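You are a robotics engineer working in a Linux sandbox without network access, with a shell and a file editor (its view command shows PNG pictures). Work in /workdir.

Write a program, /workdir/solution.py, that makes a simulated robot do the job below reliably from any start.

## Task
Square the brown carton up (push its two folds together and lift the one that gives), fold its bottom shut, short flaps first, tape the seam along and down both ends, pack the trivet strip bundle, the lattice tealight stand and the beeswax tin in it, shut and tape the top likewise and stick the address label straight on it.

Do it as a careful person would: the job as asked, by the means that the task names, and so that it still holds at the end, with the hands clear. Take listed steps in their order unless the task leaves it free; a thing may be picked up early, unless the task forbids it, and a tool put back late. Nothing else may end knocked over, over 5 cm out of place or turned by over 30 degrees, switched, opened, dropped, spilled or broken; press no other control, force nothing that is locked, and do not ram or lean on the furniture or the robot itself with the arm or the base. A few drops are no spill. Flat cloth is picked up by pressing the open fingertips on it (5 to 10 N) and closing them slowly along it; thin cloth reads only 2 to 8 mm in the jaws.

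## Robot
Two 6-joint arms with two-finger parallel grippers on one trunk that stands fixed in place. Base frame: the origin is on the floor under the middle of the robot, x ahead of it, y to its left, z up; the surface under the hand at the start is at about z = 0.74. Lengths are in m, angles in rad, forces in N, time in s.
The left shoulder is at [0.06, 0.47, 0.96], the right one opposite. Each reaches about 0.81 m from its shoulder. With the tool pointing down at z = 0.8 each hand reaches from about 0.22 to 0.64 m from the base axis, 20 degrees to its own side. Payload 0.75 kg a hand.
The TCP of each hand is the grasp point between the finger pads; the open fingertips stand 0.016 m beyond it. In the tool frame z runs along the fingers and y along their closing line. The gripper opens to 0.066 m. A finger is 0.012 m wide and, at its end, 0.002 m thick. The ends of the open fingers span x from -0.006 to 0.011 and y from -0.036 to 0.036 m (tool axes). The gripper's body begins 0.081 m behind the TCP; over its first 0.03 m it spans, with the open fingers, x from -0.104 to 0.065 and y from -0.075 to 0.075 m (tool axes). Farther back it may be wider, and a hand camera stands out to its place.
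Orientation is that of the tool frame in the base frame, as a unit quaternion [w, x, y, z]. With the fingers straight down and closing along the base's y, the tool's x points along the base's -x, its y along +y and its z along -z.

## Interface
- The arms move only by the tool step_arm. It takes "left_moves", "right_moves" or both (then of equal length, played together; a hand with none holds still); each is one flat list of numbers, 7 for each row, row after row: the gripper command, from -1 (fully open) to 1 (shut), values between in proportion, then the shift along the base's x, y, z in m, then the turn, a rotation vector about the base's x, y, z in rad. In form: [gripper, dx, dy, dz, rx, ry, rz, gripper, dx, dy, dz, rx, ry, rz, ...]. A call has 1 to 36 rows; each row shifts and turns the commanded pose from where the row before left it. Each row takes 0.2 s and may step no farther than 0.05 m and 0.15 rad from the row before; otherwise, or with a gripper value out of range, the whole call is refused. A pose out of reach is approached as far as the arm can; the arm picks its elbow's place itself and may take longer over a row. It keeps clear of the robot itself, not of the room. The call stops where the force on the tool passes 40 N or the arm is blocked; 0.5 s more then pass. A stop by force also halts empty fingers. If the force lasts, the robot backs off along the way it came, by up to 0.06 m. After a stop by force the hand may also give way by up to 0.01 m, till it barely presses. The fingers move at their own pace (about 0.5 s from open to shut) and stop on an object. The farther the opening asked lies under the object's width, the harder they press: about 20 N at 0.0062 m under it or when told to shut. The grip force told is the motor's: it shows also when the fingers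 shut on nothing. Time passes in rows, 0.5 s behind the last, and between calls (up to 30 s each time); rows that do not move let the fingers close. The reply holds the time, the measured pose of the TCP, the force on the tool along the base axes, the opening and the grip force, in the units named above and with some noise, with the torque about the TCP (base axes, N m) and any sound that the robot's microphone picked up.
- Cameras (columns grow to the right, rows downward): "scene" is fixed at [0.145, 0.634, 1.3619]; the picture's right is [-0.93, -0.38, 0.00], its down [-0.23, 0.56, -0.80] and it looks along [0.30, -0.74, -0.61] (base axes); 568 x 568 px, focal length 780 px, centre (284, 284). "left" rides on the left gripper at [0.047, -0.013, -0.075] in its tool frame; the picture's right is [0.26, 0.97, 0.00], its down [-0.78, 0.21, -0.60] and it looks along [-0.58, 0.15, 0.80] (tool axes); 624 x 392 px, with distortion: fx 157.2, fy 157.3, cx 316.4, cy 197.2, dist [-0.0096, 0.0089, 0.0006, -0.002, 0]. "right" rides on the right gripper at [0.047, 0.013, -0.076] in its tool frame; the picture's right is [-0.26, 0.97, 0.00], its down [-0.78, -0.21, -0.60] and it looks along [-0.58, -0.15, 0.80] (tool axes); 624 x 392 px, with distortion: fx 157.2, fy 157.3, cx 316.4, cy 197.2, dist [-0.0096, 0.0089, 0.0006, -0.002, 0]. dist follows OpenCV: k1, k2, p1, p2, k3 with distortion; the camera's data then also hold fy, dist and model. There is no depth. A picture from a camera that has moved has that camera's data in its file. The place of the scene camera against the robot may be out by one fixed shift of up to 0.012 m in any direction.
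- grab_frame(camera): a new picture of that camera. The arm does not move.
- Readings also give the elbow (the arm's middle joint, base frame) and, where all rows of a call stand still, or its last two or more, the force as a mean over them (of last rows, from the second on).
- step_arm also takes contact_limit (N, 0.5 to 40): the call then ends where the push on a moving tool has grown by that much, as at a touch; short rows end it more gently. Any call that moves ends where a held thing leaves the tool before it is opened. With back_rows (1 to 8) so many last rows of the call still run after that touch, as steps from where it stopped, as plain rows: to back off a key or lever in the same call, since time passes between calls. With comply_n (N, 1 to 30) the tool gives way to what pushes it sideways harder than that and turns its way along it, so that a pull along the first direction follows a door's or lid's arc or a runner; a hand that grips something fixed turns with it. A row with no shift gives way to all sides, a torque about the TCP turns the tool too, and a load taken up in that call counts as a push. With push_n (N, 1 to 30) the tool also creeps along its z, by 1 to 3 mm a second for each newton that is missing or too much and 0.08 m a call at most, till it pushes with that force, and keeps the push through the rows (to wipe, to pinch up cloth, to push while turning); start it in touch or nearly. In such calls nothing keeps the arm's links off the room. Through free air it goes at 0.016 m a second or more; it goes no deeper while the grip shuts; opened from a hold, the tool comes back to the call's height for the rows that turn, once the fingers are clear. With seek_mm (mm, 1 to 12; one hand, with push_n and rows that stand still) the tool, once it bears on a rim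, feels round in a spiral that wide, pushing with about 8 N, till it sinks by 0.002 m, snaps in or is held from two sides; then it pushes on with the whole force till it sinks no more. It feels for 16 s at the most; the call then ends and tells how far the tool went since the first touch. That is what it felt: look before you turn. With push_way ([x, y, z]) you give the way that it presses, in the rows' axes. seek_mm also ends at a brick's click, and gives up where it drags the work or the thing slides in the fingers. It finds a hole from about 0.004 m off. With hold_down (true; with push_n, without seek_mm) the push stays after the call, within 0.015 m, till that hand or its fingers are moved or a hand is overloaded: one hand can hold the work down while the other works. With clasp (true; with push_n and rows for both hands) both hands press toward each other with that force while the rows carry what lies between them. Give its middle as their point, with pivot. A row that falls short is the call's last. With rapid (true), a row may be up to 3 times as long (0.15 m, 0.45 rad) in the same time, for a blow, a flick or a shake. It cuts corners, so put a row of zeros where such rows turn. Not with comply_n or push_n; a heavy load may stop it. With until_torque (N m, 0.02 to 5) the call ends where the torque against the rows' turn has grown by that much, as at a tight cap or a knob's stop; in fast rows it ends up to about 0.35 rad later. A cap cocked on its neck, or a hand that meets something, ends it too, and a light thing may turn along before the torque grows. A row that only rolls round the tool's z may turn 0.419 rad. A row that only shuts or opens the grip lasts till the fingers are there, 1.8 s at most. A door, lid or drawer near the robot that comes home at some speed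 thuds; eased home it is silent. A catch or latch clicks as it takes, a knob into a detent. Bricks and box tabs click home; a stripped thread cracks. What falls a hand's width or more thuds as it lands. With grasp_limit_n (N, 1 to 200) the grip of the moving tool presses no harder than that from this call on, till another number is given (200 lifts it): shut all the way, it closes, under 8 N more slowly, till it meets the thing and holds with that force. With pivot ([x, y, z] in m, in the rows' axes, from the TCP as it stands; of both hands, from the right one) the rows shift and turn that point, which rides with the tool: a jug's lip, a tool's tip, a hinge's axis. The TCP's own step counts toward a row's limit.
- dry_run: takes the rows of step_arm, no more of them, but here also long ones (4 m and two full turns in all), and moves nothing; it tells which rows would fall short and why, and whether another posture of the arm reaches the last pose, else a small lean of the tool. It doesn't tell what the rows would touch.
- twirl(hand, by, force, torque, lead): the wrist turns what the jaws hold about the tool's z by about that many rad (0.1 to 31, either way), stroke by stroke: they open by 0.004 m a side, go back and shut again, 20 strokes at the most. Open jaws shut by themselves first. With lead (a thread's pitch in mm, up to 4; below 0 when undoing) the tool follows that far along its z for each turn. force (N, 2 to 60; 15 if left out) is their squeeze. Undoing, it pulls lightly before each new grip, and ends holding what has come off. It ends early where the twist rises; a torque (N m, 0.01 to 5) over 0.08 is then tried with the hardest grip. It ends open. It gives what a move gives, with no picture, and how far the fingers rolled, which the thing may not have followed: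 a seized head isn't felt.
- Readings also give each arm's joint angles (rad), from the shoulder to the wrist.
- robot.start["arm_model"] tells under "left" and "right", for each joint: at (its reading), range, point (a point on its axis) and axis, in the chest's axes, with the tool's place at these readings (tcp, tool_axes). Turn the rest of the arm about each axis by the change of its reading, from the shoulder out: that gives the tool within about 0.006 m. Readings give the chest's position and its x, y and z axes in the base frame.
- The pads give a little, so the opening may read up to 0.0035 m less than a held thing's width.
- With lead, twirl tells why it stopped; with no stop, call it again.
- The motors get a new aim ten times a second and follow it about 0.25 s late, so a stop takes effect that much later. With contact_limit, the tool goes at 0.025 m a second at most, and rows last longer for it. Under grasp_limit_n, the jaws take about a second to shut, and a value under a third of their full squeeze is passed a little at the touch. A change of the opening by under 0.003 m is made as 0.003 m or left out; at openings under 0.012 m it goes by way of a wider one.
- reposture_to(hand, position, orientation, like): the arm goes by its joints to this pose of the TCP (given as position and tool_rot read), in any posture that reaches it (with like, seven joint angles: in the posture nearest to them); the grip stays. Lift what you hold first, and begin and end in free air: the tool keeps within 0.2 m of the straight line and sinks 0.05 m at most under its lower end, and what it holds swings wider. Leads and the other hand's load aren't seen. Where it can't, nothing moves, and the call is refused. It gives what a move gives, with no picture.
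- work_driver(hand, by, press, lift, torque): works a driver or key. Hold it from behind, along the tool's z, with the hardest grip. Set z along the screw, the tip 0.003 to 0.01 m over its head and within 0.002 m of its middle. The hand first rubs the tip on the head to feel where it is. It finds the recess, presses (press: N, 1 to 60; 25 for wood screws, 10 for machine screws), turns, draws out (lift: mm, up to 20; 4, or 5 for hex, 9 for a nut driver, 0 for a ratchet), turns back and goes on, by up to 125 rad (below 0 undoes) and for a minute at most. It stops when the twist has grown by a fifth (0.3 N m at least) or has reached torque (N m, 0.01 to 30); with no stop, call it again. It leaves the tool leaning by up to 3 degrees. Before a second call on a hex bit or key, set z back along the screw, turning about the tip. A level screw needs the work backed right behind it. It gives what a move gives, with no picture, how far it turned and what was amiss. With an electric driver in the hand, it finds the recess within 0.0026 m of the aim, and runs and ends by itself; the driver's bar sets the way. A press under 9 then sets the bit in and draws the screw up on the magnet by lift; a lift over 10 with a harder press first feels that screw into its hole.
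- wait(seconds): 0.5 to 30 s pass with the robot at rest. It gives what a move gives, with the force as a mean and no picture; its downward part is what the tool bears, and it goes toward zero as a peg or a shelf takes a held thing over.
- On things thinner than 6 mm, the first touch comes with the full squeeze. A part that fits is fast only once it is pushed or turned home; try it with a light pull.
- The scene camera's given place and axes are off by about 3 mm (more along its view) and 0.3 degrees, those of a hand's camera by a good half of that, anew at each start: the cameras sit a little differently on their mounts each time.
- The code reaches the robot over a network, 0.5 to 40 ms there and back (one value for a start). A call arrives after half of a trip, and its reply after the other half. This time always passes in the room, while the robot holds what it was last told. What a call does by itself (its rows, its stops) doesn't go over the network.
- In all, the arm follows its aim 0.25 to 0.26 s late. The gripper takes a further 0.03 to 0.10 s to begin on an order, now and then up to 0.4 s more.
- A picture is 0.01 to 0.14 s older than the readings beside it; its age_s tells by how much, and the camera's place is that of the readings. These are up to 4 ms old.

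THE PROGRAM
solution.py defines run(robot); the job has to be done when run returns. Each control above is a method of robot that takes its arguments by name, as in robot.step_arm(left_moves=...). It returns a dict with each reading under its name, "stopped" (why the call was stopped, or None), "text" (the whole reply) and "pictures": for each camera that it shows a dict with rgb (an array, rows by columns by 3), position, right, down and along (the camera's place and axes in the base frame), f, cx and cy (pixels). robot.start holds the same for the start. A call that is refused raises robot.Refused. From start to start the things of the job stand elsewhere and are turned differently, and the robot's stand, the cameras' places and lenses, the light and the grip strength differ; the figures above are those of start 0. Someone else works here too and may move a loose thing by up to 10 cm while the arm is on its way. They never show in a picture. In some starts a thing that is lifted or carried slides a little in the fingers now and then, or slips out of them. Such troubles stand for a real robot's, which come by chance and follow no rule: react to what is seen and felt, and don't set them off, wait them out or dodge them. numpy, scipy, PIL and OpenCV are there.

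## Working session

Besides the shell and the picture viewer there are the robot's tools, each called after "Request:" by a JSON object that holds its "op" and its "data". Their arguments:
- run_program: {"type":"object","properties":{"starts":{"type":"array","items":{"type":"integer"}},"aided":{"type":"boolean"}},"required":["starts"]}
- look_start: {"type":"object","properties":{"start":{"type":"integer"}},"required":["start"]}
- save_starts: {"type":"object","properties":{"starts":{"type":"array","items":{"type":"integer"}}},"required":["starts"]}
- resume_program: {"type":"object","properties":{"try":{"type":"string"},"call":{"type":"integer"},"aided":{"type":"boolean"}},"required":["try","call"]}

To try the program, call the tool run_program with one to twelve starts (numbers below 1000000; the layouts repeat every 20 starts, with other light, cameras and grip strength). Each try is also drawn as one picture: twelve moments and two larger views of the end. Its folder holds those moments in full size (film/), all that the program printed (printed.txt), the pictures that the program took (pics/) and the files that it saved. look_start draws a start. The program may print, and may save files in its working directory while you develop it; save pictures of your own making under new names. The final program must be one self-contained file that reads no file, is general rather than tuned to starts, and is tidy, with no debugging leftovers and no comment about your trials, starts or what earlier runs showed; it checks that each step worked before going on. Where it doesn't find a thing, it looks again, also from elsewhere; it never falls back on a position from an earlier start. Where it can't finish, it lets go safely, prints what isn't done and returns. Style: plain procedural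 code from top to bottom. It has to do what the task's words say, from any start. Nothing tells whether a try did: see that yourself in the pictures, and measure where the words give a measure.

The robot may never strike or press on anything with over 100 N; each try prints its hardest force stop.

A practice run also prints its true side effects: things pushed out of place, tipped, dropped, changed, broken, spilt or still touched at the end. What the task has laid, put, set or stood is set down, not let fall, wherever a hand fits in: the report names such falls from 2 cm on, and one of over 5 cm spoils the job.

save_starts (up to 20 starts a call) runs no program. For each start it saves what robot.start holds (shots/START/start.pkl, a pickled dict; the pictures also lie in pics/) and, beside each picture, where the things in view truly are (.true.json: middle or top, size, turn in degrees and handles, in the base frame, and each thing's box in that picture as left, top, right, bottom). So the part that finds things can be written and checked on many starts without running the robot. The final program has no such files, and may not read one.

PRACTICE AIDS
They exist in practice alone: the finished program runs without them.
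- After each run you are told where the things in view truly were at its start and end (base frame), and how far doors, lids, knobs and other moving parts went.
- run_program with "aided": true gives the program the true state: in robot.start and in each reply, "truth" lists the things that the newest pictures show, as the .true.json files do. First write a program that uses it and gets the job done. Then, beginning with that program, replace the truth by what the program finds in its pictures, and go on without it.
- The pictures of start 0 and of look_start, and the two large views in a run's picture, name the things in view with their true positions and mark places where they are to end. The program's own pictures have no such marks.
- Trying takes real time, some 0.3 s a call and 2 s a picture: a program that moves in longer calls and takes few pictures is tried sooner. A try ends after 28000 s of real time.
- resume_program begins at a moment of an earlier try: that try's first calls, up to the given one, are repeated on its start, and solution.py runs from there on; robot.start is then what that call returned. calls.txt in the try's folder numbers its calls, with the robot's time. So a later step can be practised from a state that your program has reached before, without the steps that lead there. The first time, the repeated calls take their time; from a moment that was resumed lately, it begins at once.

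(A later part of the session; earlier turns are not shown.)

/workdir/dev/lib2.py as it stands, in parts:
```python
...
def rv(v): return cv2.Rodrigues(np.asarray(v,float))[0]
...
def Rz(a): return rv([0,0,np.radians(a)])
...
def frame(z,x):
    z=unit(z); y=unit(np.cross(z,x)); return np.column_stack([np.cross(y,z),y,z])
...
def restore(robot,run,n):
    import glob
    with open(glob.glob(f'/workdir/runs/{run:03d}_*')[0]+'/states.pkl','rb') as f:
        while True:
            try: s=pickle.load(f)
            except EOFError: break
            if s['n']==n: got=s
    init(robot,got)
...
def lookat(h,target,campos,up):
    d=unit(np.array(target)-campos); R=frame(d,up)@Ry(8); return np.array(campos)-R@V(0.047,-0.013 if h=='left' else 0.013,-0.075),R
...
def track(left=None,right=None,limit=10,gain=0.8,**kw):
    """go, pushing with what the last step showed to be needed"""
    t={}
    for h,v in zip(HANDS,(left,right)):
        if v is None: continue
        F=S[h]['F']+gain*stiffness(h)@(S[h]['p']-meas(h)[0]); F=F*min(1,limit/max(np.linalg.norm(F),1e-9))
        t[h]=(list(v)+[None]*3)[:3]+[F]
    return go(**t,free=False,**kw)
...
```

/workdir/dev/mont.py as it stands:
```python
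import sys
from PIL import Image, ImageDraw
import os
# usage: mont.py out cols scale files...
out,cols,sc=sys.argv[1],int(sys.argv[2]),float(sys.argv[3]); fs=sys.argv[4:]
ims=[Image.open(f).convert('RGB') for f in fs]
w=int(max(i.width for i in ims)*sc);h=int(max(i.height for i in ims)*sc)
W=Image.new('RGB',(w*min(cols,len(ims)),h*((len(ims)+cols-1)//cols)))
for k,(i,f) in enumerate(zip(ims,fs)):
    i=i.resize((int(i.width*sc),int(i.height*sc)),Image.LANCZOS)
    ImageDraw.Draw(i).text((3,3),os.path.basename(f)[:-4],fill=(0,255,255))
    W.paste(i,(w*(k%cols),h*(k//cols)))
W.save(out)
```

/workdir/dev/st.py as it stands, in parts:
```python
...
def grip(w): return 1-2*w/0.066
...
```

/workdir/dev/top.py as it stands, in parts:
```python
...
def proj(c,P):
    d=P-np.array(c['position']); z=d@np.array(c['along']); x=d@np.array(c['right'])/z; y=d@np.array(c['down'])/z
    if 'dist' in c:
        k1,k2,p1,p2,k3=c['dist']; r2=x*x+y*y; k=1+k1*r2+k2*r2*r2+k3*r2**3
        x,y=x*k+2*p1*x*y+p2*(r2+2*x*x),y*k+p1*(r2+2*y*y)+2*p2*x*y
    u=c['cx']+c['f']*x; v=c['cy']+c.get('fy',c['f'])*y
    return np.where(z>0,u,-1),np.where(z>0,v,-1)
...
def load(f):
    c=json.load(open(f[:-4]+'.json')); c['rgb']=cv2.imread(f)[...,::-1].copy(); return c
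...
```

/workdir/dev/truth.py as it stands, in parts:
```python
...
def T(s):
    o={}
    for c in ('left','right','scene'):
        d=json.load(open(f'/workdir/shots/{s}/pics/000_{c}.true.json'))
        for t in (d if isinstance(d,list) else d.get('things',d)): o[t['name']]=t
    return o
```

```bash
cd /workdir && dev/p 140; d=$(ls -d runs/* | tail -1); python3 -c "
import cv2; im=cv2.imread('$d/film.png'); cv2.imwrite('/tmp/m.png',im[200:600])"
```

```text
/workdir/runs/061_start2
before n=355 t=411 [ 0.321 -0.103  0.861] yaw 93 Z [ 0.  0. -1.] th 89 bb=90 fb=90 lb=90 rb=90 
   choose left 0 [-0.7  0.4  2.2 -2.1  1.1 -0.7] margin 0.39
   choose right 0 [0.  0.4 2.3 1.4 1.5 0.7] margin 0.29
{'left': np.float64(-0.0037834347419085394), 'right': np.float64(-0.0014369642146222807)}
clasped n=362 t=422 [ 0.322 -0.106  0.862] yaw 92 Z [ 0.    0.01 -1.  ] th 89 bb=90 fb=90 lb=90 rb=90 
up n=365 t=424 [ 0.328 -0.113  0.917] yaw 93 Z [-0.01 -0.02 -1.  ] th 89 bb=90 fb=90 lb=89 rb=89 
0 n=367 t=426 [ 0.323 -0.114  0.906] yaw 91 Z [ 0.62  0.02 -0.78] th 89 bb=90 fb=90 lb=89 rb=89 
7 n=369 t=428 [ 0.321 -0.114  0.891] yaw 90 Z [ 1.    0.01 -0.08] th 89 bb=90 fb=90 lb=89 rb=89 
14 n=371 t=430 [ 0.329 -0.112  0.872] yaw 90 Z [ 0.74 -0.02  0.67] th 89 bb=90 fb=90 lb=89 rb=89 
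21 n=373 t=432 [ 0.353 -0.11   0.87 ] yaw 89 Z [ 0.02 -0.06  1.  ] th 90 bb=90 fb=90 lb=89 rb=89 
down n=375 t=434 [ 0.356 -0.11   0.796] yaw 89 Z [ 0.   -0.03  1.  ] th 90 bb=90 fb=90 lb=89 rb=89 
free n=377 t=435 [ 0.354 -0.111  0.792] yaw 90 Z [0. 0. 1.] th 90 bb=90 fb=90 lb=89 rb=89 
MARK flipped call 378 t 436.6
splay n=379 t=437 [ 0.354 -0.111  0.792] yaw 90 Z [0. 0. 1.] th 90 fb=90 lb=89 rb=89 
in n=384 t=447 [ 0.354 -0.111  0.792] yaw 90 Z [0. 0. 1.] th 90 bb=90 fb=90 lb=89 rb=89 
0 n=386 t=448 [ 0.355 -0.113  0.792] yaw 95 Z [0. 0. 1.] th 90 bb=90 bt=-2 fb=90 ft=-1 lb=89 rb=89 
      l F[-1.  0.  0.] e[-3. -1. -3.] r F[ 1. -0. -0.] e[-0.  1. -1.]
-20 n=388 t=449 [ 0.356 -0.113  0.792] yaw 96 Z [0. 0. 1.] th 90 bb=90 bt=-12 fb=90 ft=-12 lb=89 rb=89 
      l F[-3.8  0.  -1.4] e[-0. -1. -3.] r F[ 3.8 -0.  -1.4] e[-3.  4. -1.]
-40 n=390 t=450 [ 0.355 -0.114  0.792] yaw 100 Z [ 0. -0.  1.] th 90 bb=90 bt=-23 fb=90 ft=-18 lb=89 rb=89 
      l F[-3.8  0.  -3.2] e[ 5.  1. -3.] r F[ 3.8 -0.  -3.2] e[-6.  4. -4.]
-60 n=392 t=451 [ 0.355 -0.114  0.792] yaw 100 Z [ 0. -0.  1.] th 90 bb=90 bt=-45 fb=90 ft=-20 lb=89 rb=89 
      l F[-2.5  0.  -4.3] e[18.  5.  0.] r F[ 2.5 -0.  -4.3] e[-7.  5. -4.]
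-80 n=394 t=452 [ 0.354 -0.114  0.792] yaw 100 Z [-0.  0.  1.] th 90 bb=90 bt=-70 fb=90 ft=-20 lb=89 rb=89 rt=-7 
      l F[-0.9  0.  -4.9] e[28.  4.  7.] r F[ 0.9 -0.  -4.9] e[-6.  8. -3.]
rel n=397 t=454 [ 0.336 -0.107  0.792] yaw 99 Z [-0.  0.  1.] th 90 bb=90 bt=-33 fb=90 ft=-6 lb=89 rb=89 
MARK splayed call 397 t 453.6
```

View /tmp/m.png

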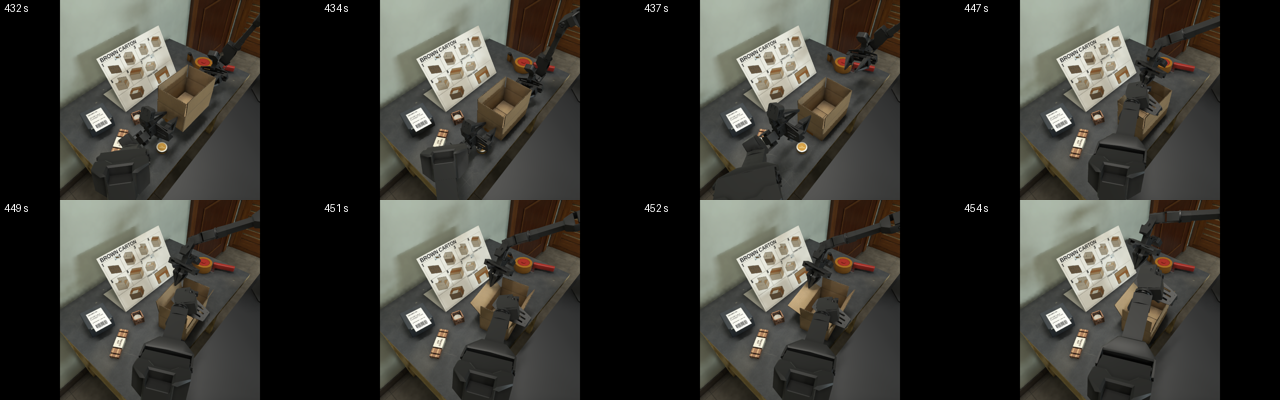

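```bash
cd /workdir
cat dev/truth.py | head -40; cat dev/maps.py | head -50; cat dev/top.py
```

```text
import json,glob
def T(s):
    o={}
    for c in ('left','right','scene'):
        d=json.load(open(f'/workdir/shots/{s}/pics/000_{c}.true.json'))
        for t in (d if isinstance(d,list) else d.get('things',d)): o[t['name']]=t
    return o
import sys; sys.path.insert(0,'/workdir/dev')
from truth import T
from top import *
res=0.002; xr=(0.1,0.78); yr=(-0.56,0.3)
def px(p): return (int((yr[1]-p[1])/res),int((xr[1]-p[0])/res))
def rect(im,c,s,yaw,col,th=1):
    a=np.radians(yaw); X=np.array([np.cos(a),np.sin(a)]); Y=np.array([-X[1],X[0]])
    P=[np.array(c[:2])+i*s[0]/2*X+j*s[1]/2*Y for i,j in ((1,1),(1,-1),(-1,-1),(-1,1))]
    cv2.polylines(im,[np.array([px(p) for p in P])],True,col,th)
ims=[]
for s in range(20):
    d=pickle.load(open(f'/workdir/shots/{s}/start.pkl','rb')); im=top(d['pictures']['scene'],xr=xr,yr=yr,res=res); t=T(s)
    for n,v in t.items():
        if 'size' in v and 'centre' in v:
            c=np.array(v['centre'][:2]); sz=v['size']
            if n=='brown carton': a=np.radians(v['yaw']); c=c+0.07*np.array([np.cos(a),np.sin(a)]); sz=(0.35,0.243)
            rect(im,c,sz,v['yaw'],{'leaflet':(0,255,255),'brown carton':(255,255,0),'label feeder':(255,0,255)}.get(n,(0,255,0)))
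    cv2.putText(im,str(s),(5,25),0,0.9,(255,80,80),2); ims.append(im)
W=np.vstack([np.hstack(ims[i:i+4]) for i in range(0,20,4)])
cv2.imwrite('/tmp/a.png',W[...,::-1])
import numpy as np, cv2, pickle, sys, json
def proj(c,P):
    d=P-np.array(c['position']); z=d@np.array(c['along']); x=d@np.array(c['right'])/z; y=d@np.array(c['down'])/z
    if 'dist' in c:
        k1,k2,p1,p2,k3=c['dist']; r2=x*x+y*y; k=1+k1*r2+k2*r2*r2+k3*r2**3
        x,y=x*k+2*p1*x*y+p2*(r2+2*x*x),y*k+p1*(r2+2*y*y)+2*p2*x*y
    u=c['cx']+c['f']*x; v=c['cy']+c.get('fy',c['f'])*y
    return np.where(z>0,u,-1),np.where(z>0,v,-1)
def top(c,z=0.74,xr=(0.05,0.85),yr=(-0.8,0.4),res=0.0025,grid=0.1):
    xs=np.arange(xr[1],xr[0],-res); ys=np.arange(yr[1],yr[0],-res)
    P=np.stack([*np.meshgrid(xs,ys,indexing='ij'),np.full((len(xs),len(ys)),z)],-1)
    u,v=proj(c,P); im=cv2.remap(c['rgb'],u.astype('f4'),v.astype('f4'),cv2.INTER_CUBIC)
    if grid:
      for x in np.arange(np.ceil(xr[0]/grid)*grid,xr[1],grid):
        for y in np.arange(np.ceil(yr[0]/grid)*grid,yr[1],grid):
            cv2.circle(im,(int(round((yr[1]-y)/res)),int(round((xr[1]-x)/res))),1,(0,255,0) if abs(y)>1e-6 and abs(x-0.4)>1e-6 else (255,255,0),-1)
    return im
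def load(f):
    c=json.load(open(f[:-4]+'.json')); c['rgb']=cv2.imread(f)[...,::-1].copy(); return c
if __name__=='__main__':
    ims=[]
    for s in range(20):
        d=pickle.load(open(f'shots/{s}/start.pkl','rb')); im=top(d['pictures']['scene']); cv2.putText(im,str(s),(5,25),0,0.9,(0,255,255),2); ims.append(im)
    W=np.vstack([np.hstack(ims[i:i+4]) for i in range(0,20,4)])
    cv2.imwrite('/tmp/a.png',W[...,::-1])
```

```bash
cd /workdir && python3 dev/maps.py && python3 - <<'E'
import sys; sys.path.insert(0,'dev')
from truth import T
import numpy as np
for s in range(20):
    t=T(s); o='%2d'%s
    for n in ('brown carton inside','trivet strip bundle','lattice tealight stand','beeswax tin','address label','leaflet','red tape gun'):
        v=t.get(n)
        if not v: o+=' |      -         '; continue
        c=v.get('centre',v.get('top')); o+=' |%.2f %5.2f %4d'%(c[0],c[1],v['yaw'])
    print(o)
print({n:{tuple(T(s)[n]['size']) for s in range(20) if n in T(s)} for n in ('brown carton','trivet strip bundle','lattice tealight stand','beeswax tin','address label','leaflet','red tape gun','label feeder')})
print({n for s in range(20) for n in T(s) if 'carton' not in n})
E
```

```text
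 0 |0.39 -0.16 -102 |0.41  0.17   53 |0.35  0.04  -85 |0.27  0.10  -73 |0.56  0.12  -61 |0.66 -0.19  -97 |0.45 -0.54    7
 1 |0.24 -0.15 -102 |0.41  0.16   38 |0.40  0.04   45 |0.23  0.05  -67 |0.54  0.10  -96 |0.57 -0.26  -91 |      -         
 2 |0.33 -0.11  -94 |0.49  0.19  120 |0.52  0.03 -112 |0.33  0.08   36 |0.62  0.19 -103 |0.69 -0.17  -91 |      -         
 3 |0.36 -0.14  -97 |0.38  0.08   86 |0.51  0.06  -37 |0.25  0.02   80 |0.59  0.12  -91 |      -          |      -         
 4 |0.36 -0.30 -113 |0.42 -0.05  -63 |0.56 -0.21 -149 |0.34  0.11   38 |0.61  0.04  -67 |      -          |      -         
 5 |0.23 -0.11  -79 |0.41  0.16   84 |0.44  0.01    8 |0.34  0.10   -4 |0.53  0.14  -73 |      -          |      -         
 6 |0.34 -0.21  -68 |0.34  0.13  110 |0.52 -0.03   95 |0.34  0.01  103 |0.49  0.19  -90 |      -          |      -         
 7 |0.37 -0.24  -76 |0.40 -0.02 -155 |0.61 -0.03  -63 |0.30  0.09   -9 |0.45  0.12  -91 |      -          |      -         
 8 |0.25 -0.21  -87 |0.43  0.00  106 |0.49 -0.18  123 |0.30  0.05 -141 |0.53  0.11  -86 |0.70 -0.24  -92 |      -         
 9 |0.34 -0.15  -90 |0.34  0.18   65 |0.52  0.00  -12 |0.32  0.06 -178 |0.49  0.15  -90 |      -          |      -         
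10 |0.46 -0.13   89 |0.38  0.23  -73 |0.26  0.16 -104 |0.26  0.27  165 |0.49  0.25  -90 |      -          |      -         
11 |0.30 -0.19  -86 |0.39  0.03   -1 |0.53  0.01  -13 |0.45 -0.05  -91 |0.57  0.14 -100 |0.75 -0.33  -90 |0.44 -0.57    7
12 |0.32 -0.13 -100 |0.27  0.24    9 |0.45  0.08  -22 |0.32  0.06   94 |0.44  0.20  -90 |0.65 -0.17  -90 |      -         
13 |0.36 -0.13  -82 |0.33  0.09  123 |0.49  0.05   38 |0.44  0.15   96 |0.58  0.17  -86 |      -          |      -         
14 |0.33 -0.17 -118 |0.33  0.17   73 |0.53 -0.09   83 |0.30  0.02   30 |0.52  0.09  -73 |      -          |      -         
15 |0.29 -0.11  -87 |0.40  0.24   42 |0.34  0.08   33 |0.60  0.10    4 |0.54  0.24 -106 |      -          |      -         
16 |0.39 -0.25  -90 |0.35 -0.04  100 |0.45 -0.08 -161 |0.27 -0.07  131 |0.50  0.08 -108 |      -          |      -         
17 |0.38 -0.23 -100 |0.38 -0.04  165 |0.28  0.05   52 |0.52 -0.07   -5 |0.53  0.08  -65 |      -          |      -         
18 |0.36 -0.17 -112 |0.37  0.12  -79 |0.56  0.01 -168 |0.44 -0.01  153 |0.61  0.14  -63 |      -          |      -         
19 |0.35 -0.24  -79 |0.42  0.09   82 |0.60 -0.04   46 |0.25  0.03  -19 |0.55  0.08  -80 |0.72 -0.31  -89 |      -         
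{'brown carton': {(0.21, 0.101, 0.004)}, 'trivet strip bundle': {(0.14, 0.042, 0.019)}, 'lattice tealight stand': {(0.052, 0.052, 0.04)}, 'beeswax tin': {(0.05, 0.05, 0.02)}, 'address label': {(0.076, 0.114, 0.0)}, 'leaflet': {(0.42, 0.193, 0.265)}, 'red tape gun': {(0.307, 0.125, 0.058)}, 'label feeder': {(0.12, 0.118, 0.075)}}
{'trivet strip bundle', 'lattice tealight stand', 'label feeder', 'address label', 'red tape gun', 'leaflet', 'beeswax tin'}
```

View /tmp/a.png

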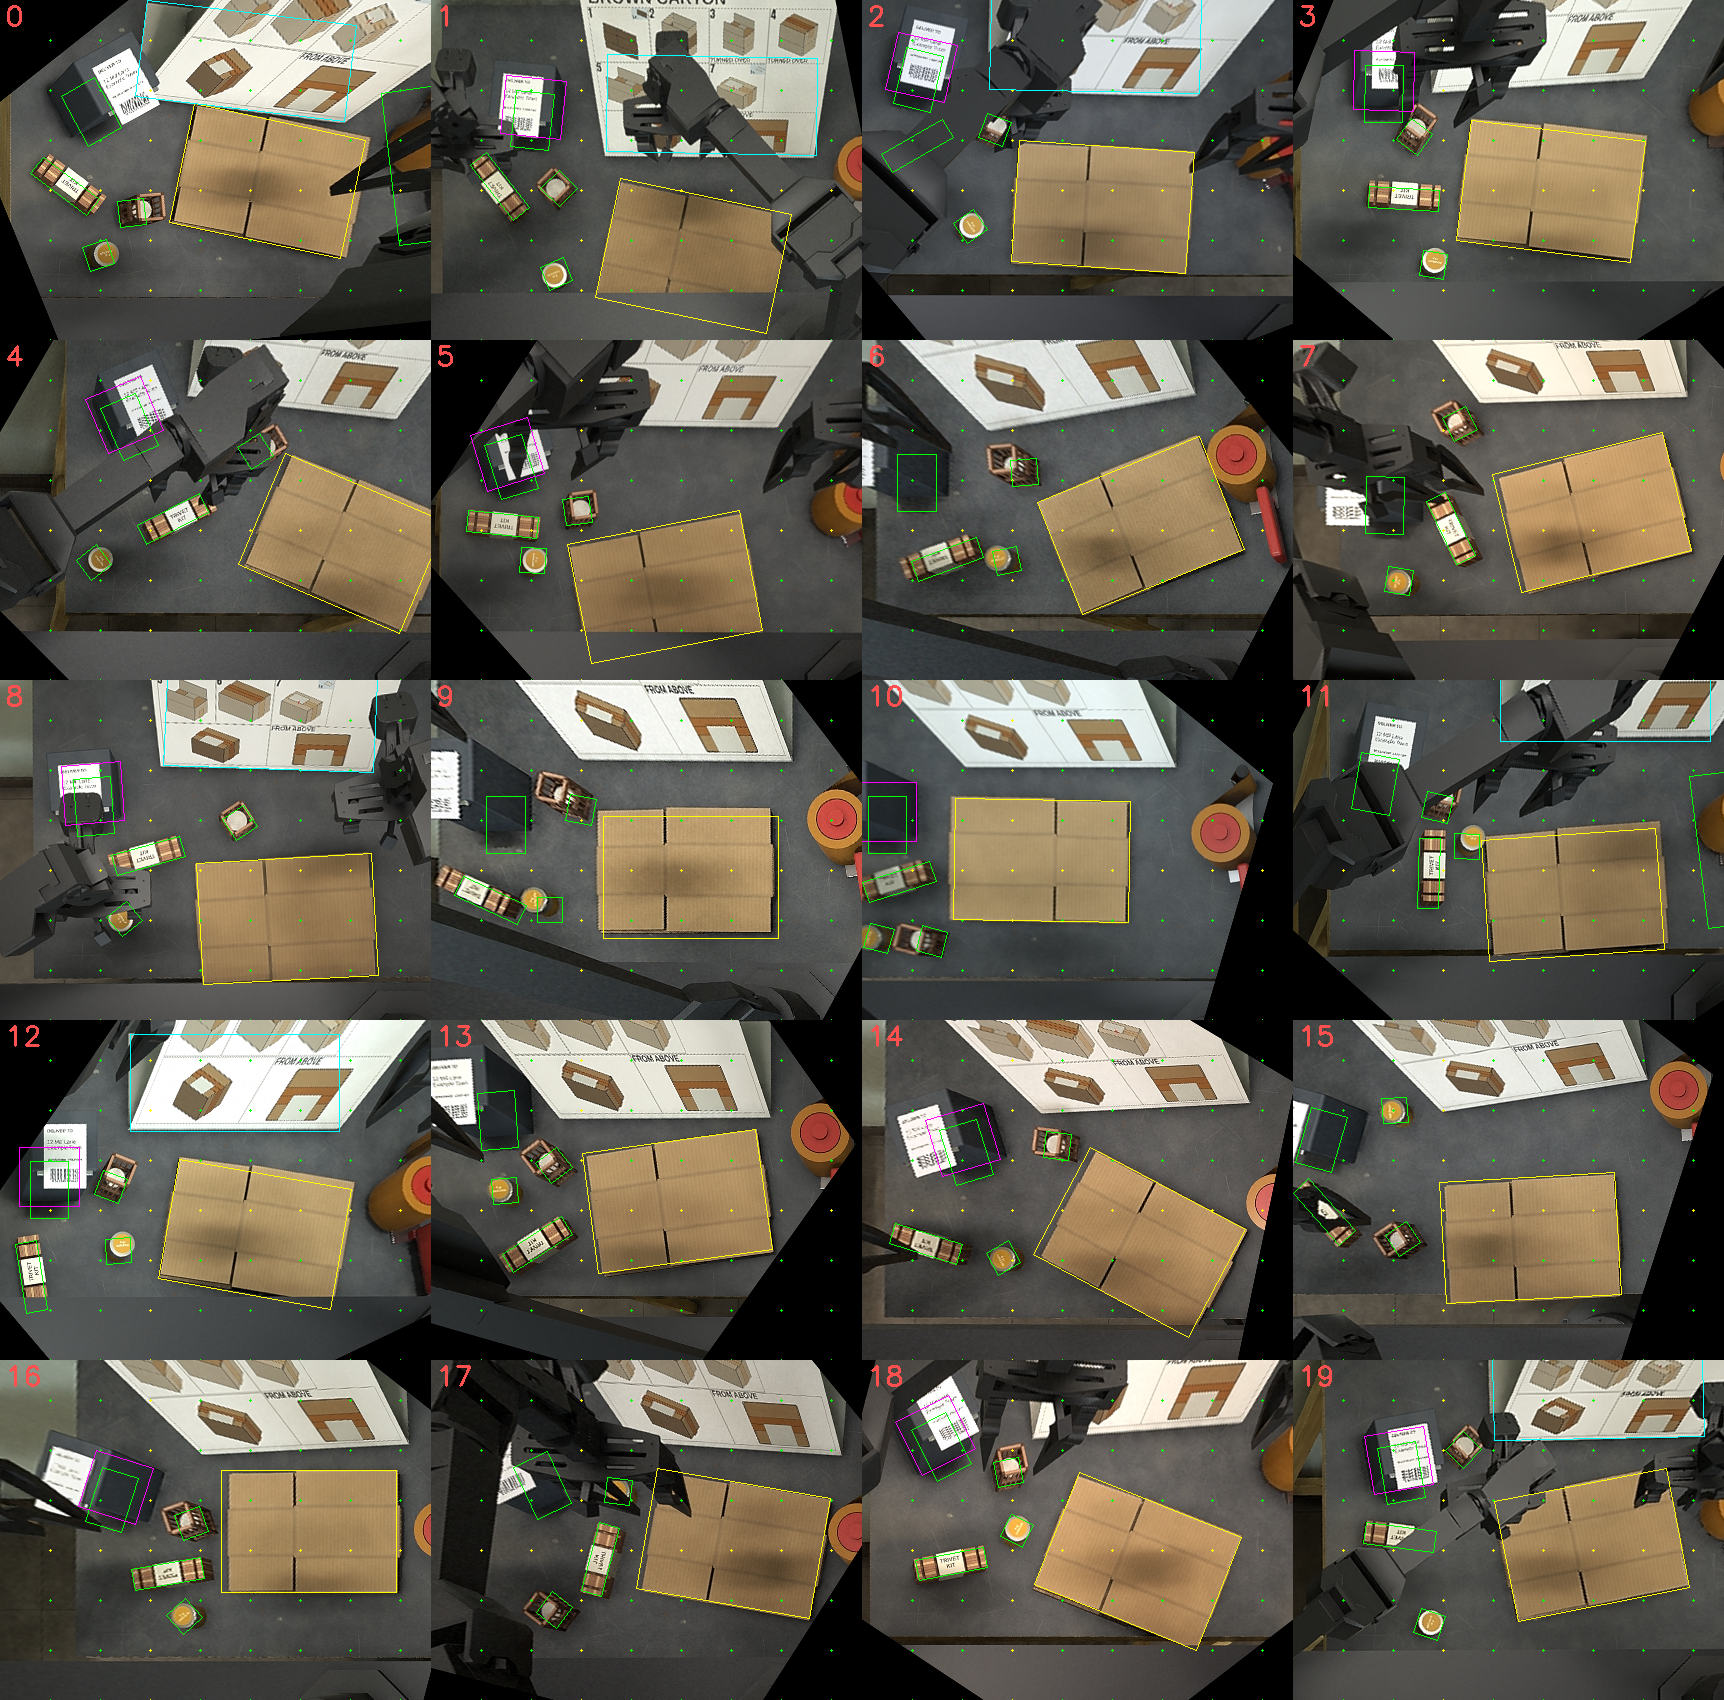

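```bash
cd /workdir && cat >> dev/st.py <<'E'
def slant(yaw,a,cam=1):
    """fingers closing across the heading yaw, wrist leaning back by a"""
    d=Rz(yaw)@X; return frame(-np.cos(np.radians(a))*Z+np.sin(np.radians(a))*d,cam*d)
E
cat > solution.py <<'E'
import sys; sys.path.insert(0,'/workdir/dev')
from st import *
@guard
def run(robot):
    restore(robot,61,378); S['loud']=1
    R=slant(-90,0); rep('left',V(0.1,0.05,0.96),R); go(left=(None,None,grip(0.066)))
    rep('right',*lookat('right',V(0.1,0.05,1.02),V(0.1,-0.15,1.03),Z)); pic('right'); sh()
    go(left=(None,slant(-180,0))); pic('right'); go(left=(None,None,1),still=3); pic('right'); go(left=(None,R,-1))
    go(right=lookat('right',V(0.1,0.05,0.83),V(0.1,-0.2,0.95),Z))
    for z in (0.89,0.875,0.865,0.858,0.852,0.846):
        r=go(left=(V(0.1,0.05,z),),step=0.02,free=False); sh('left',tag=z)
        if 'body' in r['text']: print([l for l in r['text'].split('\n') if 'body' in l])
    pic('right')
E
dev/dry | grep -E -i "choose|abort|error"
```

```text
(no output)
```

Request:
{"op": "resume_program", "data": {"try": "061_start2", "call": 378, "aided": true}}

```text
start 2: the program ran to its end; ended at 453 s after 10 calls; force stops 0; side effects: none; picture: runs/062_start2/film.png
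truly, at the start (base frame, m): brown carton middle [0.371, -0.112, 0.742], turned -94.0 degrees; trivet strip bundle middle [0.488, 0.189, 0.749], turned 120.0 degrees; brown carton inside top [0.326, -0.11, 0.813], turned -94.0 degrees; lattice tealight stand middle [0.52, 0.034, 0.76], turned -112.0 degrees; beeswax tin middle [0.327, 0.083, 0.75], turned 36.0 degrees; address label middle [0.62, 0.187, 0.815], turned -103.0 degrees; brown carton left bottom flap middle [0.291, -0.072, 0.748], turned to 0.0 degrees (shut 90.0, open 0.0); brown carton front bottom flap middle [0.285, -0.107, 0.742], turned to 0.0 degrees (shut 90.0, open 0.0); brown carton left wall middle [0.373, -0.077, 0.748], turned to 2.0 degrees (shut 90.0, open 0.0); brown carton back bottom flap middle [0.276, -0.247, 0.751], turned to 0.0 degrees (shut 90.0, open 0.0); brown carton back wall middle [0.362, -0.252, 0.751], turned to 178.0 degrees (shut 90.0, open 0.0); brown carton left top flap middle [0.455, -0.082, 0.748], turned to 0.0 degrees (shut 90.0, open 0.0); brown carton front top flap middle [0.457, -0.118, 0.742], turned to 0.0 degrees (shut 90.0, open 0.0); label feeder middle [0.645, 0.181, 0.777], turned -103.0 degrees; brown carton back top flap middle [0.448, -0.257, 0.751], turned to 0.0 degrees (shut 90.0, open 0.0); leaflet middle [0.694, -0.167, 0.873], turned -91.0 degrees
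truly, at the end (base frame, m): brown carton middle [0.256, -0.107, 0.792], turned 96.0 degrees; trivet strip bundle middle [0.488, 0.189, 0.749], turned 120.0 degrees; lattice tealight stand middle [0.522, 0.038, 0.76], turned -114.0 degrees; beeswax tin middle [0.327, 0.083, 0.75], turned 36.0 degrees; address label middle [0.62, 0.187, 0.815], turned -103.0 degrees; brown carton front top flap middle [0.255, -0.107, 0.879], turned to -0.8 degrees (shut 90.0, open 0.0); brown carton right top flap middle [0.316, 0.007, 0.875], turned to -0.0 degrees (shut 90.0, open 0.0); brown carton left top flap middle [0.338, -0.204, 0.875], turned to 1.2 degrees (shut 90.0, open 0.0); brown carton front bottom flap middle [0.291, -0.103, 0.742], turned to 90.2 degrees (shut 90.0, open 0.0); brown carton right wall middle [0.316, 0.007, 0.792], turned to 89.5 degrees (shut 90.0, open 0.0); brown carton left wall middle [0.338, -0.205, 0.792], turned to 89.5 degrees (shut 90.0, open 0.0); brown carton right bottom flap middle [0.32, -0.028, 0.746], turned to 89.9 degrees (shut 90.0, open 0.0); brown carton back top flap middle [0.399, -0.091, 0.879], turned to -1.3 degrees (shut 90.0, open 0.0); brown carton left bottom flap middle [0.334, -0.17, 0.746], turned to 89.9 degrees (shut 90.0, open 0.0); brown carton back bottom flap middle [0.363, -0.095, 0.742], turned to 90.2 degrees (shut 90.0, open 0.0); brown carton back wall middle [0.398, -0.091, 0.792], turned to 90.5 degrees (shut 90.0, open 0.0)
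truly, parts that move: brown carton left bottom flap turns from 90 (shut) to 0 (open) degrees: 0 at the start, 0 to 90 on the way, 89.9 at the end; brown carton front bottom flap turns from 90 (shut) to 0 (open) degrees: 0 at the start, 0 to 90.3 on the way, 90.2 at the end; brown carton left wall turns from 90 (shut) to 0 (open) degrees: 2 at the start, 2 to 89.5 on the way, 89.5 at the end; brown carton back bottom flap turns from 90 (shut) to 0 (open) degrees: 0 at the start, 0 to 90.3 on the way, 90.2 at the end; brown carton back wall turns from 90 (shut) to 0 (open) degrees: 178 at the start, 90.5 to 178 on the way, 90.5 at the end; brown carton left top flap turns from 90 (shut) to 0 (open) degrees: 0 at the start, 0 to 1.2 on the way, 1.2 at the end; brown carton front top flap turns from 90 (shut) to 0 (open) degrees: 0 at the start, -0.8 to 3.8 on the way, -0.8 at the end; brown carton back top flap turns from 90 (shut) to 0 (open) degrees: 0 at the start, -1.3 to 0 on the way, -1.3 at the end
```

```bash
cd /workdir && dev/p 240; d=$(ls -d runs/* | tail -1); python3 dev/mont.py /tmp/m.png 2 1.2 $(ls $d/pics/*right.png | tail -4)
```

```text
/workdir/runs/062_start2
    l [0.098 0.049 0.962] e [-3. -1.  2.] [-0. -0. -0.] F [ 1. -1. -4.] gap 0.0657 q [-1.5  0.2  1.6 -0.   1.3 -3. ]
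    r [ 0.089 -0.07   0.982] e [ 2.  1. -8.] [-1. -1. -0.] F [ 2.  3. -5.] gap 0.0558 q [1.4 0.1 2.7 3.  1.3 0. ]
   SHORT 388 right hand o an: row 3 (row 3: the arm would meet the robot's body; short by 0.034 m and 0.105 rad)
ABORT short [169, 9, 137, 123, 104]
```

View /tmp/m.png

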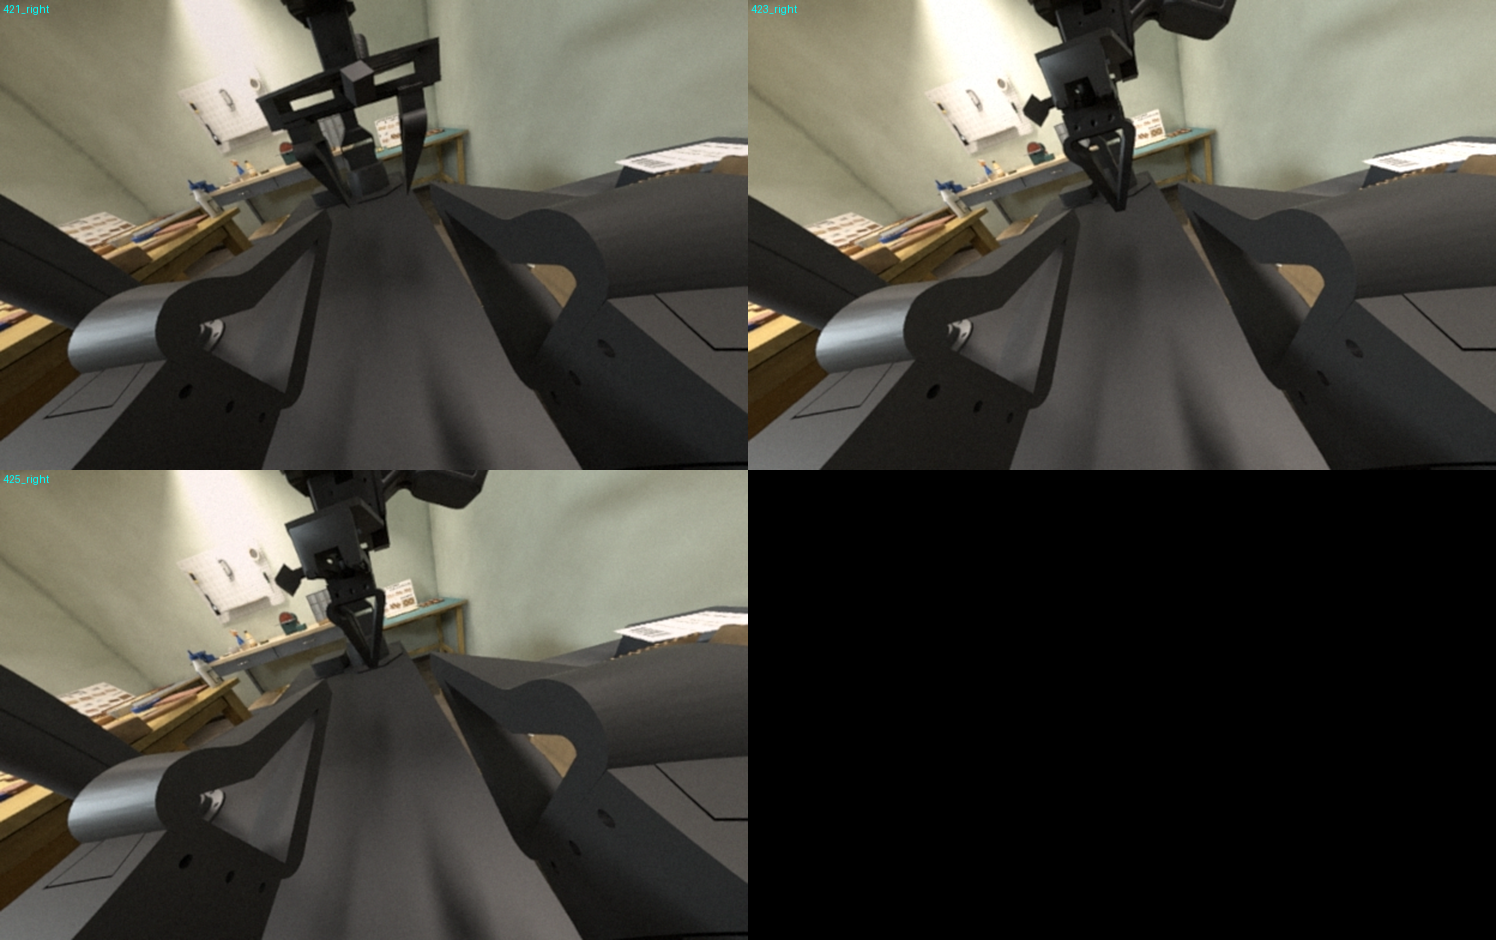

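```bash
cd /workdir
cat > solution.py <<'E'
import sys; sys.path.insert(0,'/workdir/dev')
from st import *
@guard
def run(robot):
    restore(robot,62,386); S['loud']=1
    R=slant(-90,0); go(left=(V(0.12,0.1,0.95),R,-1))
    for z in (0.89,0.875,0.865,0.858,0.852,0.846):
        r=go(left=(V(0.12,0.1,z),),step=0.02,free=False); sh('left',tag=z)
E
dev/dry | grep -E -i "choose|abort|error"
```

```text
(no output)
```

Request:
{"op": "resume_program", "data": {"try": "062_start2", "call": 386, "aided": true}}

```text
start 2: the program ran to its end; ended at 457 s after 7 calls; force stops 0; side effects: none; picture: runs/063_start2/film.png
truly, at the start (base frame, m): brown carton middle [0.371, -0.112, 0.742], turned -94.0 degrees; trivet strip bundle middle [0.488, 0.189, 0.749], turned 120.0 degrees; brown carton inside top [0.326, -0.11, 0.813], turned -94.0 degrees; lattice tealight stand middle [0.52, 0.034, 0.76], turned -112.0 degrees; beeswax tin middle [0.327, 0.083, 0.75], turned 36.0 degrees; address label middle [0.62, 0.187, 0.815], turned -103.0 degrees; brown carton left bottom flap middle [0.291, -0.072, 0.748], turned to 0.0 degrees (shut 90.0, open 0.0); brown carton front bottom flap middle [0.285, -0.107, 0.742], turned to 0.0 degrees (shut 90.0, open 0.0); brown carton left wall middle [0.373, -0.077, 0.748], turned to 2.0 degrees (shut 90.0, open 0.0); brown carton back bottom flap middle [0.276, -0.247, 0.751], turned to 0.0 degrees (shut 90.0, open 0.0); brown carton back wall middle [0.362, -0.252, 0.751], turned to 178.0 degrees (shut 90.0, open 0.0); brown carton left top flap middle [0.455, -0.082, 0.748], turned to 0.0 degrees (shut 90.0, open 0.0); brown carton front top flap middle [0.457, -0.118, 0.742], turned to 0.0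 degrees (shut 90.0, open 0.0); label feeder middle [0.645, 0.181, 0.777], turned -103.0 degrees; brown carton back top flap middle [0.448, -0.257, 0.751], turned to 0.0 degrees (shut 90.0, open 0.0); leaflet middle [0.694, -0.167, 0.873], turned -91.0 degrees
truly, at the end (base frame, m): brown carton middle [0.256, -0.107, 0.792], turned 96.0 degrees; trivet strip bundle middle [0.488, 0.189, 0.749], turned 120.0 degrees; lattice tealight stand middle [0.522, 0.038, 0.76], turned -114.0 degrees; beeswax tin middle [0.327, 0.083, 0.75], turned 36.0 degrees; address label middle [0.62, 0.187, 0.815], turned -103.0 degrees; brown carton front top flap middle [0.255, -0.107, 0.879], turned to -0.8 degrees (shut 90.0, open 0.0); brown carton right top flap middle [0.316, 0.007, 0.875], turned to -0.0 degrees (shut 90.0, open 0.0); brown carton right wall middle [0.316, 0.007, 0.792], turned to 89.5 degrees (shut 90.0, open 0.0); brown carton right bottom flap middle [0.32, -0.028, 0.746], turned to 89.9 degrees (shut 90.0, open 0.0); brown carton left top flap middle [0.338, -0.204, 0.875], turned to 1.2 degrees (shut 90.0, open 0.0); brown carton front bottom flap middle [0.291, -0.103, 0.742], turned to 90.2 degrees (shut 90.0, open 0.0); brown carton back top flap middle [0.399, -0.091, 0.879], turned to -1.3 degrees (shut 90.0, open 0.0); brown carton left wall middle [0.338, -0.205, 0.792], turned to 89.5 degrees (shut 90.0, open 0.0); brown carton back bottom flap middle [0.363, -0.095, 0.742], turned to 90.2 degrees (shut 90.0, open 0.0); brown carton left bottom flap middle [0.334, -0.17, 0.746], turned to 89.9 degrees (shut 90.0, open 0.0); brown carton back wall middle [0.398, -0.091, 0.792], turned to 90.5 degrees (shut 90.0, open 0.0)
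truly, parts that move: brown carton left bottom flap turns from 90 (shut) to 0 (open) degrees: 0 at the start, 0 to 89.9 on the way, 89.9 at the end; brown carton front bottom flap turns from 90 (shut) to 0 (open) degrees: 0 at the start, 0 to 90.2 on the way, 90.2 at the end; brown carton left wall turns from 90 (shut) to 0 (open) degrees: 2 at the start, 2 to 89.5 on the way, 89.5 at the end; brown carton back bottom flap turns from 90 (shut) to 0 (open) degrees: 0 at the start, 0 to 90.2 on the way, 90.2 at the end; brown carton back wall turns from 90 (shut) to 0 (open) degrees: 178 at the start, 90.5 to 178 on the way, 90.5 at the end; brown carton left top flap turns from 90 (shut) to 0 (open) degrees: 0 at the start, 0 to 1.2 on the way, 1.2 at the end; brown carton front top flap turns from 90 (shut) to 0 (open) degrees: 0 at the start, -0.8 to 1.4 on the way, -0.8 at the end; brown carton back top flap turns from 90 (shut) to 0 (open) degrees: 0 at the start, -1.3 to 0 on the way, -1.3 at the end
```

```bash
cd /workdir && dev/p 200
```

```text
/workdir/runs/063_start2
   0.89 l [0.121 0.099 0.891] e [ 1. -1.  1.] [-0.  0.  0.] F [0. 0. 3.] gap 0.066 q [-1.4  0.2  1.9 -0.   1.  -3. ]
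   0.875 l [0.121 0.1   0.877] e [ 1. -0.  2.] [-0. -0.  0.] F [-1. -0.  3.] gap 0.066 q [-1.4  0.2  1.9 -0.   1.  -3. ]
   0.865 l [0.121 0.1   0.866] e [1. 0. 1.] [-0. -0.  0.] F [ 0. -1.  2.] gap 0.066 q [-1.4  0.2  1.9  0.   1.  -3. ]
   0.858 l [0.121 0.1   0.859] e [ 1. -0.  1.] [-0. -0.  0.] F [0. 0. 3.] gap 0.066 q [-1.4  0.3  2.   0.   0.9 -3. ]
   0.852 l [0.121 0.099 0.853] e [ 1. -1.  1.] [-0. -0.  0.] F [ 0. -2.  2.] gap 0.066 q [-1.4  0.3  2.   0.   0.9 -3. ]
   SHORT 393 left hand ou n: row 1 (row 1: the arm would meet the robot's body; short by 0.006 m and 0.0 rad)
ABORT short [169, 8, 137, 123, 104]
```

```bash
cd /workdir
cat > dev/pnp.py <<'E'
import sys,json,glob,itertools; sys.path.insert(0,'/workdir/dev')
from box import *
from top import proj,load
from scipy.optimize import least_squares
C8=np.array(list(itertools.product((-.5,.5),repeat=3)))
def boxes(T):
    o=[]
    for t in T:
        if 'box' in t and 'size' in t and 'centre' in t and t.get('tilt',0)==0:
            o.append((t['name'],(C8*t['size'])@Rz(t['yaw']).T+t['centre'],np.array(t['box'],float)))
    return o
def moved(c,x):
    Q=rv(x[3:]); d=dict(c); d['position']=np.array(c['position'])+x[:3]
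    for k in ('right','down','along'): d[k]=Q@np.array(c[k])
    return d
def fit(c,T,verbose=False):
    B=boxes(T); H,W=c['rgb'].shape[:2]
    def res(x):
        d=moved(c,x); r=[]
        for n,P,b in B:
            u,v=proj(d,P); e=np.array([u.min(),v.min(),u.max(),v.max()])-b
            r.append(e*((b>0)&(b<np.array([W,H,W,H])-1))*((u!=-1).all()))
        return np.r_[np.ravel(r),x[:3]/0.05,x[3:]/0.3]
    s=least_squares(res,np.zeros(6),loss='soft_l1',x_scale=0.01)
    if verbose:
        for (n,_,_),e in zip(B,s.fun[:-6].reshape(-1,4)): print('   ',n,e.round(1))
    return s.x,s.fun[:-6],s.jac
if __name__=='__main__':
    for s in range(20):
        for cam in ('scene','left','right'):
            f=f'/workdir/shots/{s}/pics/000_{cam}'; c=load(f+'.png'); T=json.load(open(f+'.true.json')); T=T if isinstance(T,list) else T['things']
            if len(boxes(T))<3: continue
            x,r,_=fit(c,T,s==0); print(s,cam,(x[:3]*1000).round(0),np.degrees(x[3:]).round(1),'n',(r!=0).sum(),'rms %.1f'%np.sqrt((r[r!=0]**2).mean()))
E
python3 dev/pnp.py | head -70
```

```text
    brown carton [ -0.5 -41.2  18.5   0.2]
    trivet strip bundle [ 0.7 -0.7  0.5 -0.1]
    lattice tealight stand [-0.6 -0.3 -0.3  0.3]
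    beeswax tin [-1.6 -3.5  0.1  1.1]
    address label [0.8 0.1 0.1 0. ]
    leaflet [-0.  -2.3 -1.  21. ]
    red tape gun [-18.8   0.8  43.6  18.5]
0 scene [ 1. 13.  7.] [-0.4 -0.1 -0.4] n 27 rms 13.7
    trivet strip bundle [-1.3 -0.3  4.3  4.4]
    lattice tealight stand [ 2.9  6.3  1.3 -1.3]
    beeswax tin [-8.4 -0.1 -7.4  0.5]
    address label [ 0.7 -2.5 -0.6  2. ]
    leaflet [-63.6 -36.   14.1 -16.8]
    red tape gun [  0.    0.  162.2  26.1]
0 left [ 44. 211.   6.] [-25.5   7.9  -7.5] n 23 rms 37.9
    trivet strip bundle [ -1.1   0.   -0.  -12. ]
    lattice tealight stand [-3.2 -0.   7.4  4.3]
    address label [-32.5   1.  -27.3  34. ]
    leaflet [ -0.4 -20.9  53.6 -49.6]
    red tape gun [ 0.2 -1.1 38.6 15. ]
0 right [-71.   7.  -5.] [ -0.1 -11.2  -3.7] n 17 rms 25.1
1 scene [32. 10. 65.] [-0.9  1.8  0. ] n 23 rms 3.3
1 left [ 46. 160.   3.] [-23.8   5.1  -4.9] n 26 rms 14.9
1 right [-89.  30.  14.] [-4.3 -4.6 -5. ] n 20 rms 20.1
2 scene [130. 107.  64.] [-4.8  8.1 -4.6] n 24 rms 10.6
2 left [  4. 201. -80.] [-40.6  -2.7 -12.3] n 27 rms 16.8
2 right [-35. -11. -16.] [ 2.8 -1.1 -2.9] n 20 rms 15.0
3 scene [ 33. 226.  20.] [-12.1   3.6  -4.7] n 24 rms 9.2
3 left [-1. 71. -7.] [-12.9  -0.1  -0.1] n 24 rms 3.1
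3 right [-24. 165.  85.] [-24.3  -4.9  -0.1] n 19 rms 12.0
4 scene [34. 36. 39.] [-1.1  2.7 -0.4] n 24 rms 8.6
4 left [ 4. 50. -0.] [-6.3  1.  -5.4] n 20 rms 5.2
5 scene [  1.  51. 104.] [-2.   2.6  0.6] n 24 rms 11.6
5 left [82. 28. 41.] [-5.  14.   2.5] n 24 rms 19.2
5 right [16. 19. 56.] [-3.1  2.9  3.1] n 12 rms 4.1
6 scene [-50.   0.   5.] [-0.2 -1.8 -1.7] n 16 rms 3.1
6 left [-29.  88. -13.] [-17.   -5.6  -1.3] n 20 rms 12.4
6 right [239. -46.   8.] [ 5.7 24.9 10.6] n 13 rms 8.7
7 scene [ -5. -43. -30.] [ 3.4 -0.5  0. ] n 16 rms 5.1
7 left [37. 58. 21.] [-5.6  3.8 -2.1] n 20 rms 2.7
8 scene [-32.  82.  14.] [-4.6 -1.5 -1.8] n 23 rms 4.3
8 left [-49. 153. -44.] [-17.4  -7.7  -6.6] n 24 rms 14.6
8 right [-105.  -67. -144.] [  9.9 -24.3   8.3] n 18 rms 27.8
9 scene [-12. -16.  15.] [-0.3  0.3  0.2] n 16 rms 1.7
9 left [16. 73. 10.] [-8.7  2.7  0.2] n 20 rms 3.8
9 right [ 78.  45. 105.] [-9.5  9.4  6.8] n 11 rms 6.2
10 scene [-12.   1.  18.] [-0.6 -0.4 -0.3] n 24 rms 6.9
10 left [18. -9.  2.] [ 3.1  4.1 -1.3] n 19 rms 3.5
10 right [  5. -35. -14.] [ 4.  -2.9 -2.6] n 19 rms 11.9
11 scene [-20.  14.  80.] [ 0.8  1.2 -0.1] n 28 rms 13.6
11 left [ 13. 151. -41.] [-14.5  -5.3 -15.2] n 23 rms 34.1
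11 right [-23. -39.  18.] [ 1.3  1.7 -2.2] n 22 rms 22.4
12 scene [-17.  45.  99.] [-1.5  3.6  0.7] n 25 rms 9.4
12 left [-14. 148.   7.] [-24.3  -2.6  -3. ] n 24 rms 24.9
12 right [-35.   8.  32.] [-1.9 -0.7 -8.7] n 20 rms 11.8
13 scene [19. -6. -1.] [0.8 0.6 0.7] n 16 rms 2.6
13 left [-15. 126.  -7.] [-21.8  -0.6  -2.8] n 20 rms 12.7
13 right [-10. -15. -15.] [ 1.1 -3.9  5.6] n 12 rms 8.1
14 scene [ 0. -3.  7.] [ 0.5 -0.2  0.2] n 20 rms 2.5
14 left [ 8. 57. 15.] [-7.5  0.  -5. ] n 20 rms 3.6
14 right [-94.  -4. -39.] [ 7.9 -9.9 -3.3] n 16 rms 16.0
15 scene [  7. -20.  -1.] [ 1.4  0.4 -0. ] n 16 rms 1.8
15 left [15. 48. 14.] [-9.   2.1  1.2] n 20 rms 3.1
16 scene [ 12. -16.  17.] [0.5 0.5 0.9] n 20 rms 2.0
16 left [-8. 48.  1.] [-9.1 -1.  -1.8] n 24 rms 4.7
16 right [-89. -65.   2.] [ 3.2 -9.2 -0.2] n 20 rms 18.1
17 scene [-127.  -70. -125.] [ 7.6 -6.2 -3.8] n 16 rms 3.5
17 left [ 3. 45.  2.] [-10.    1.6   1. ] n 16 rms 3.7
17 right [138. -95.   7.] [11.3 12.4 11. ] n 14 rms 21.6
18 scene [ 2.  6. 59.] [-0.5  2.   0.6] n 24 rms 7.1
```

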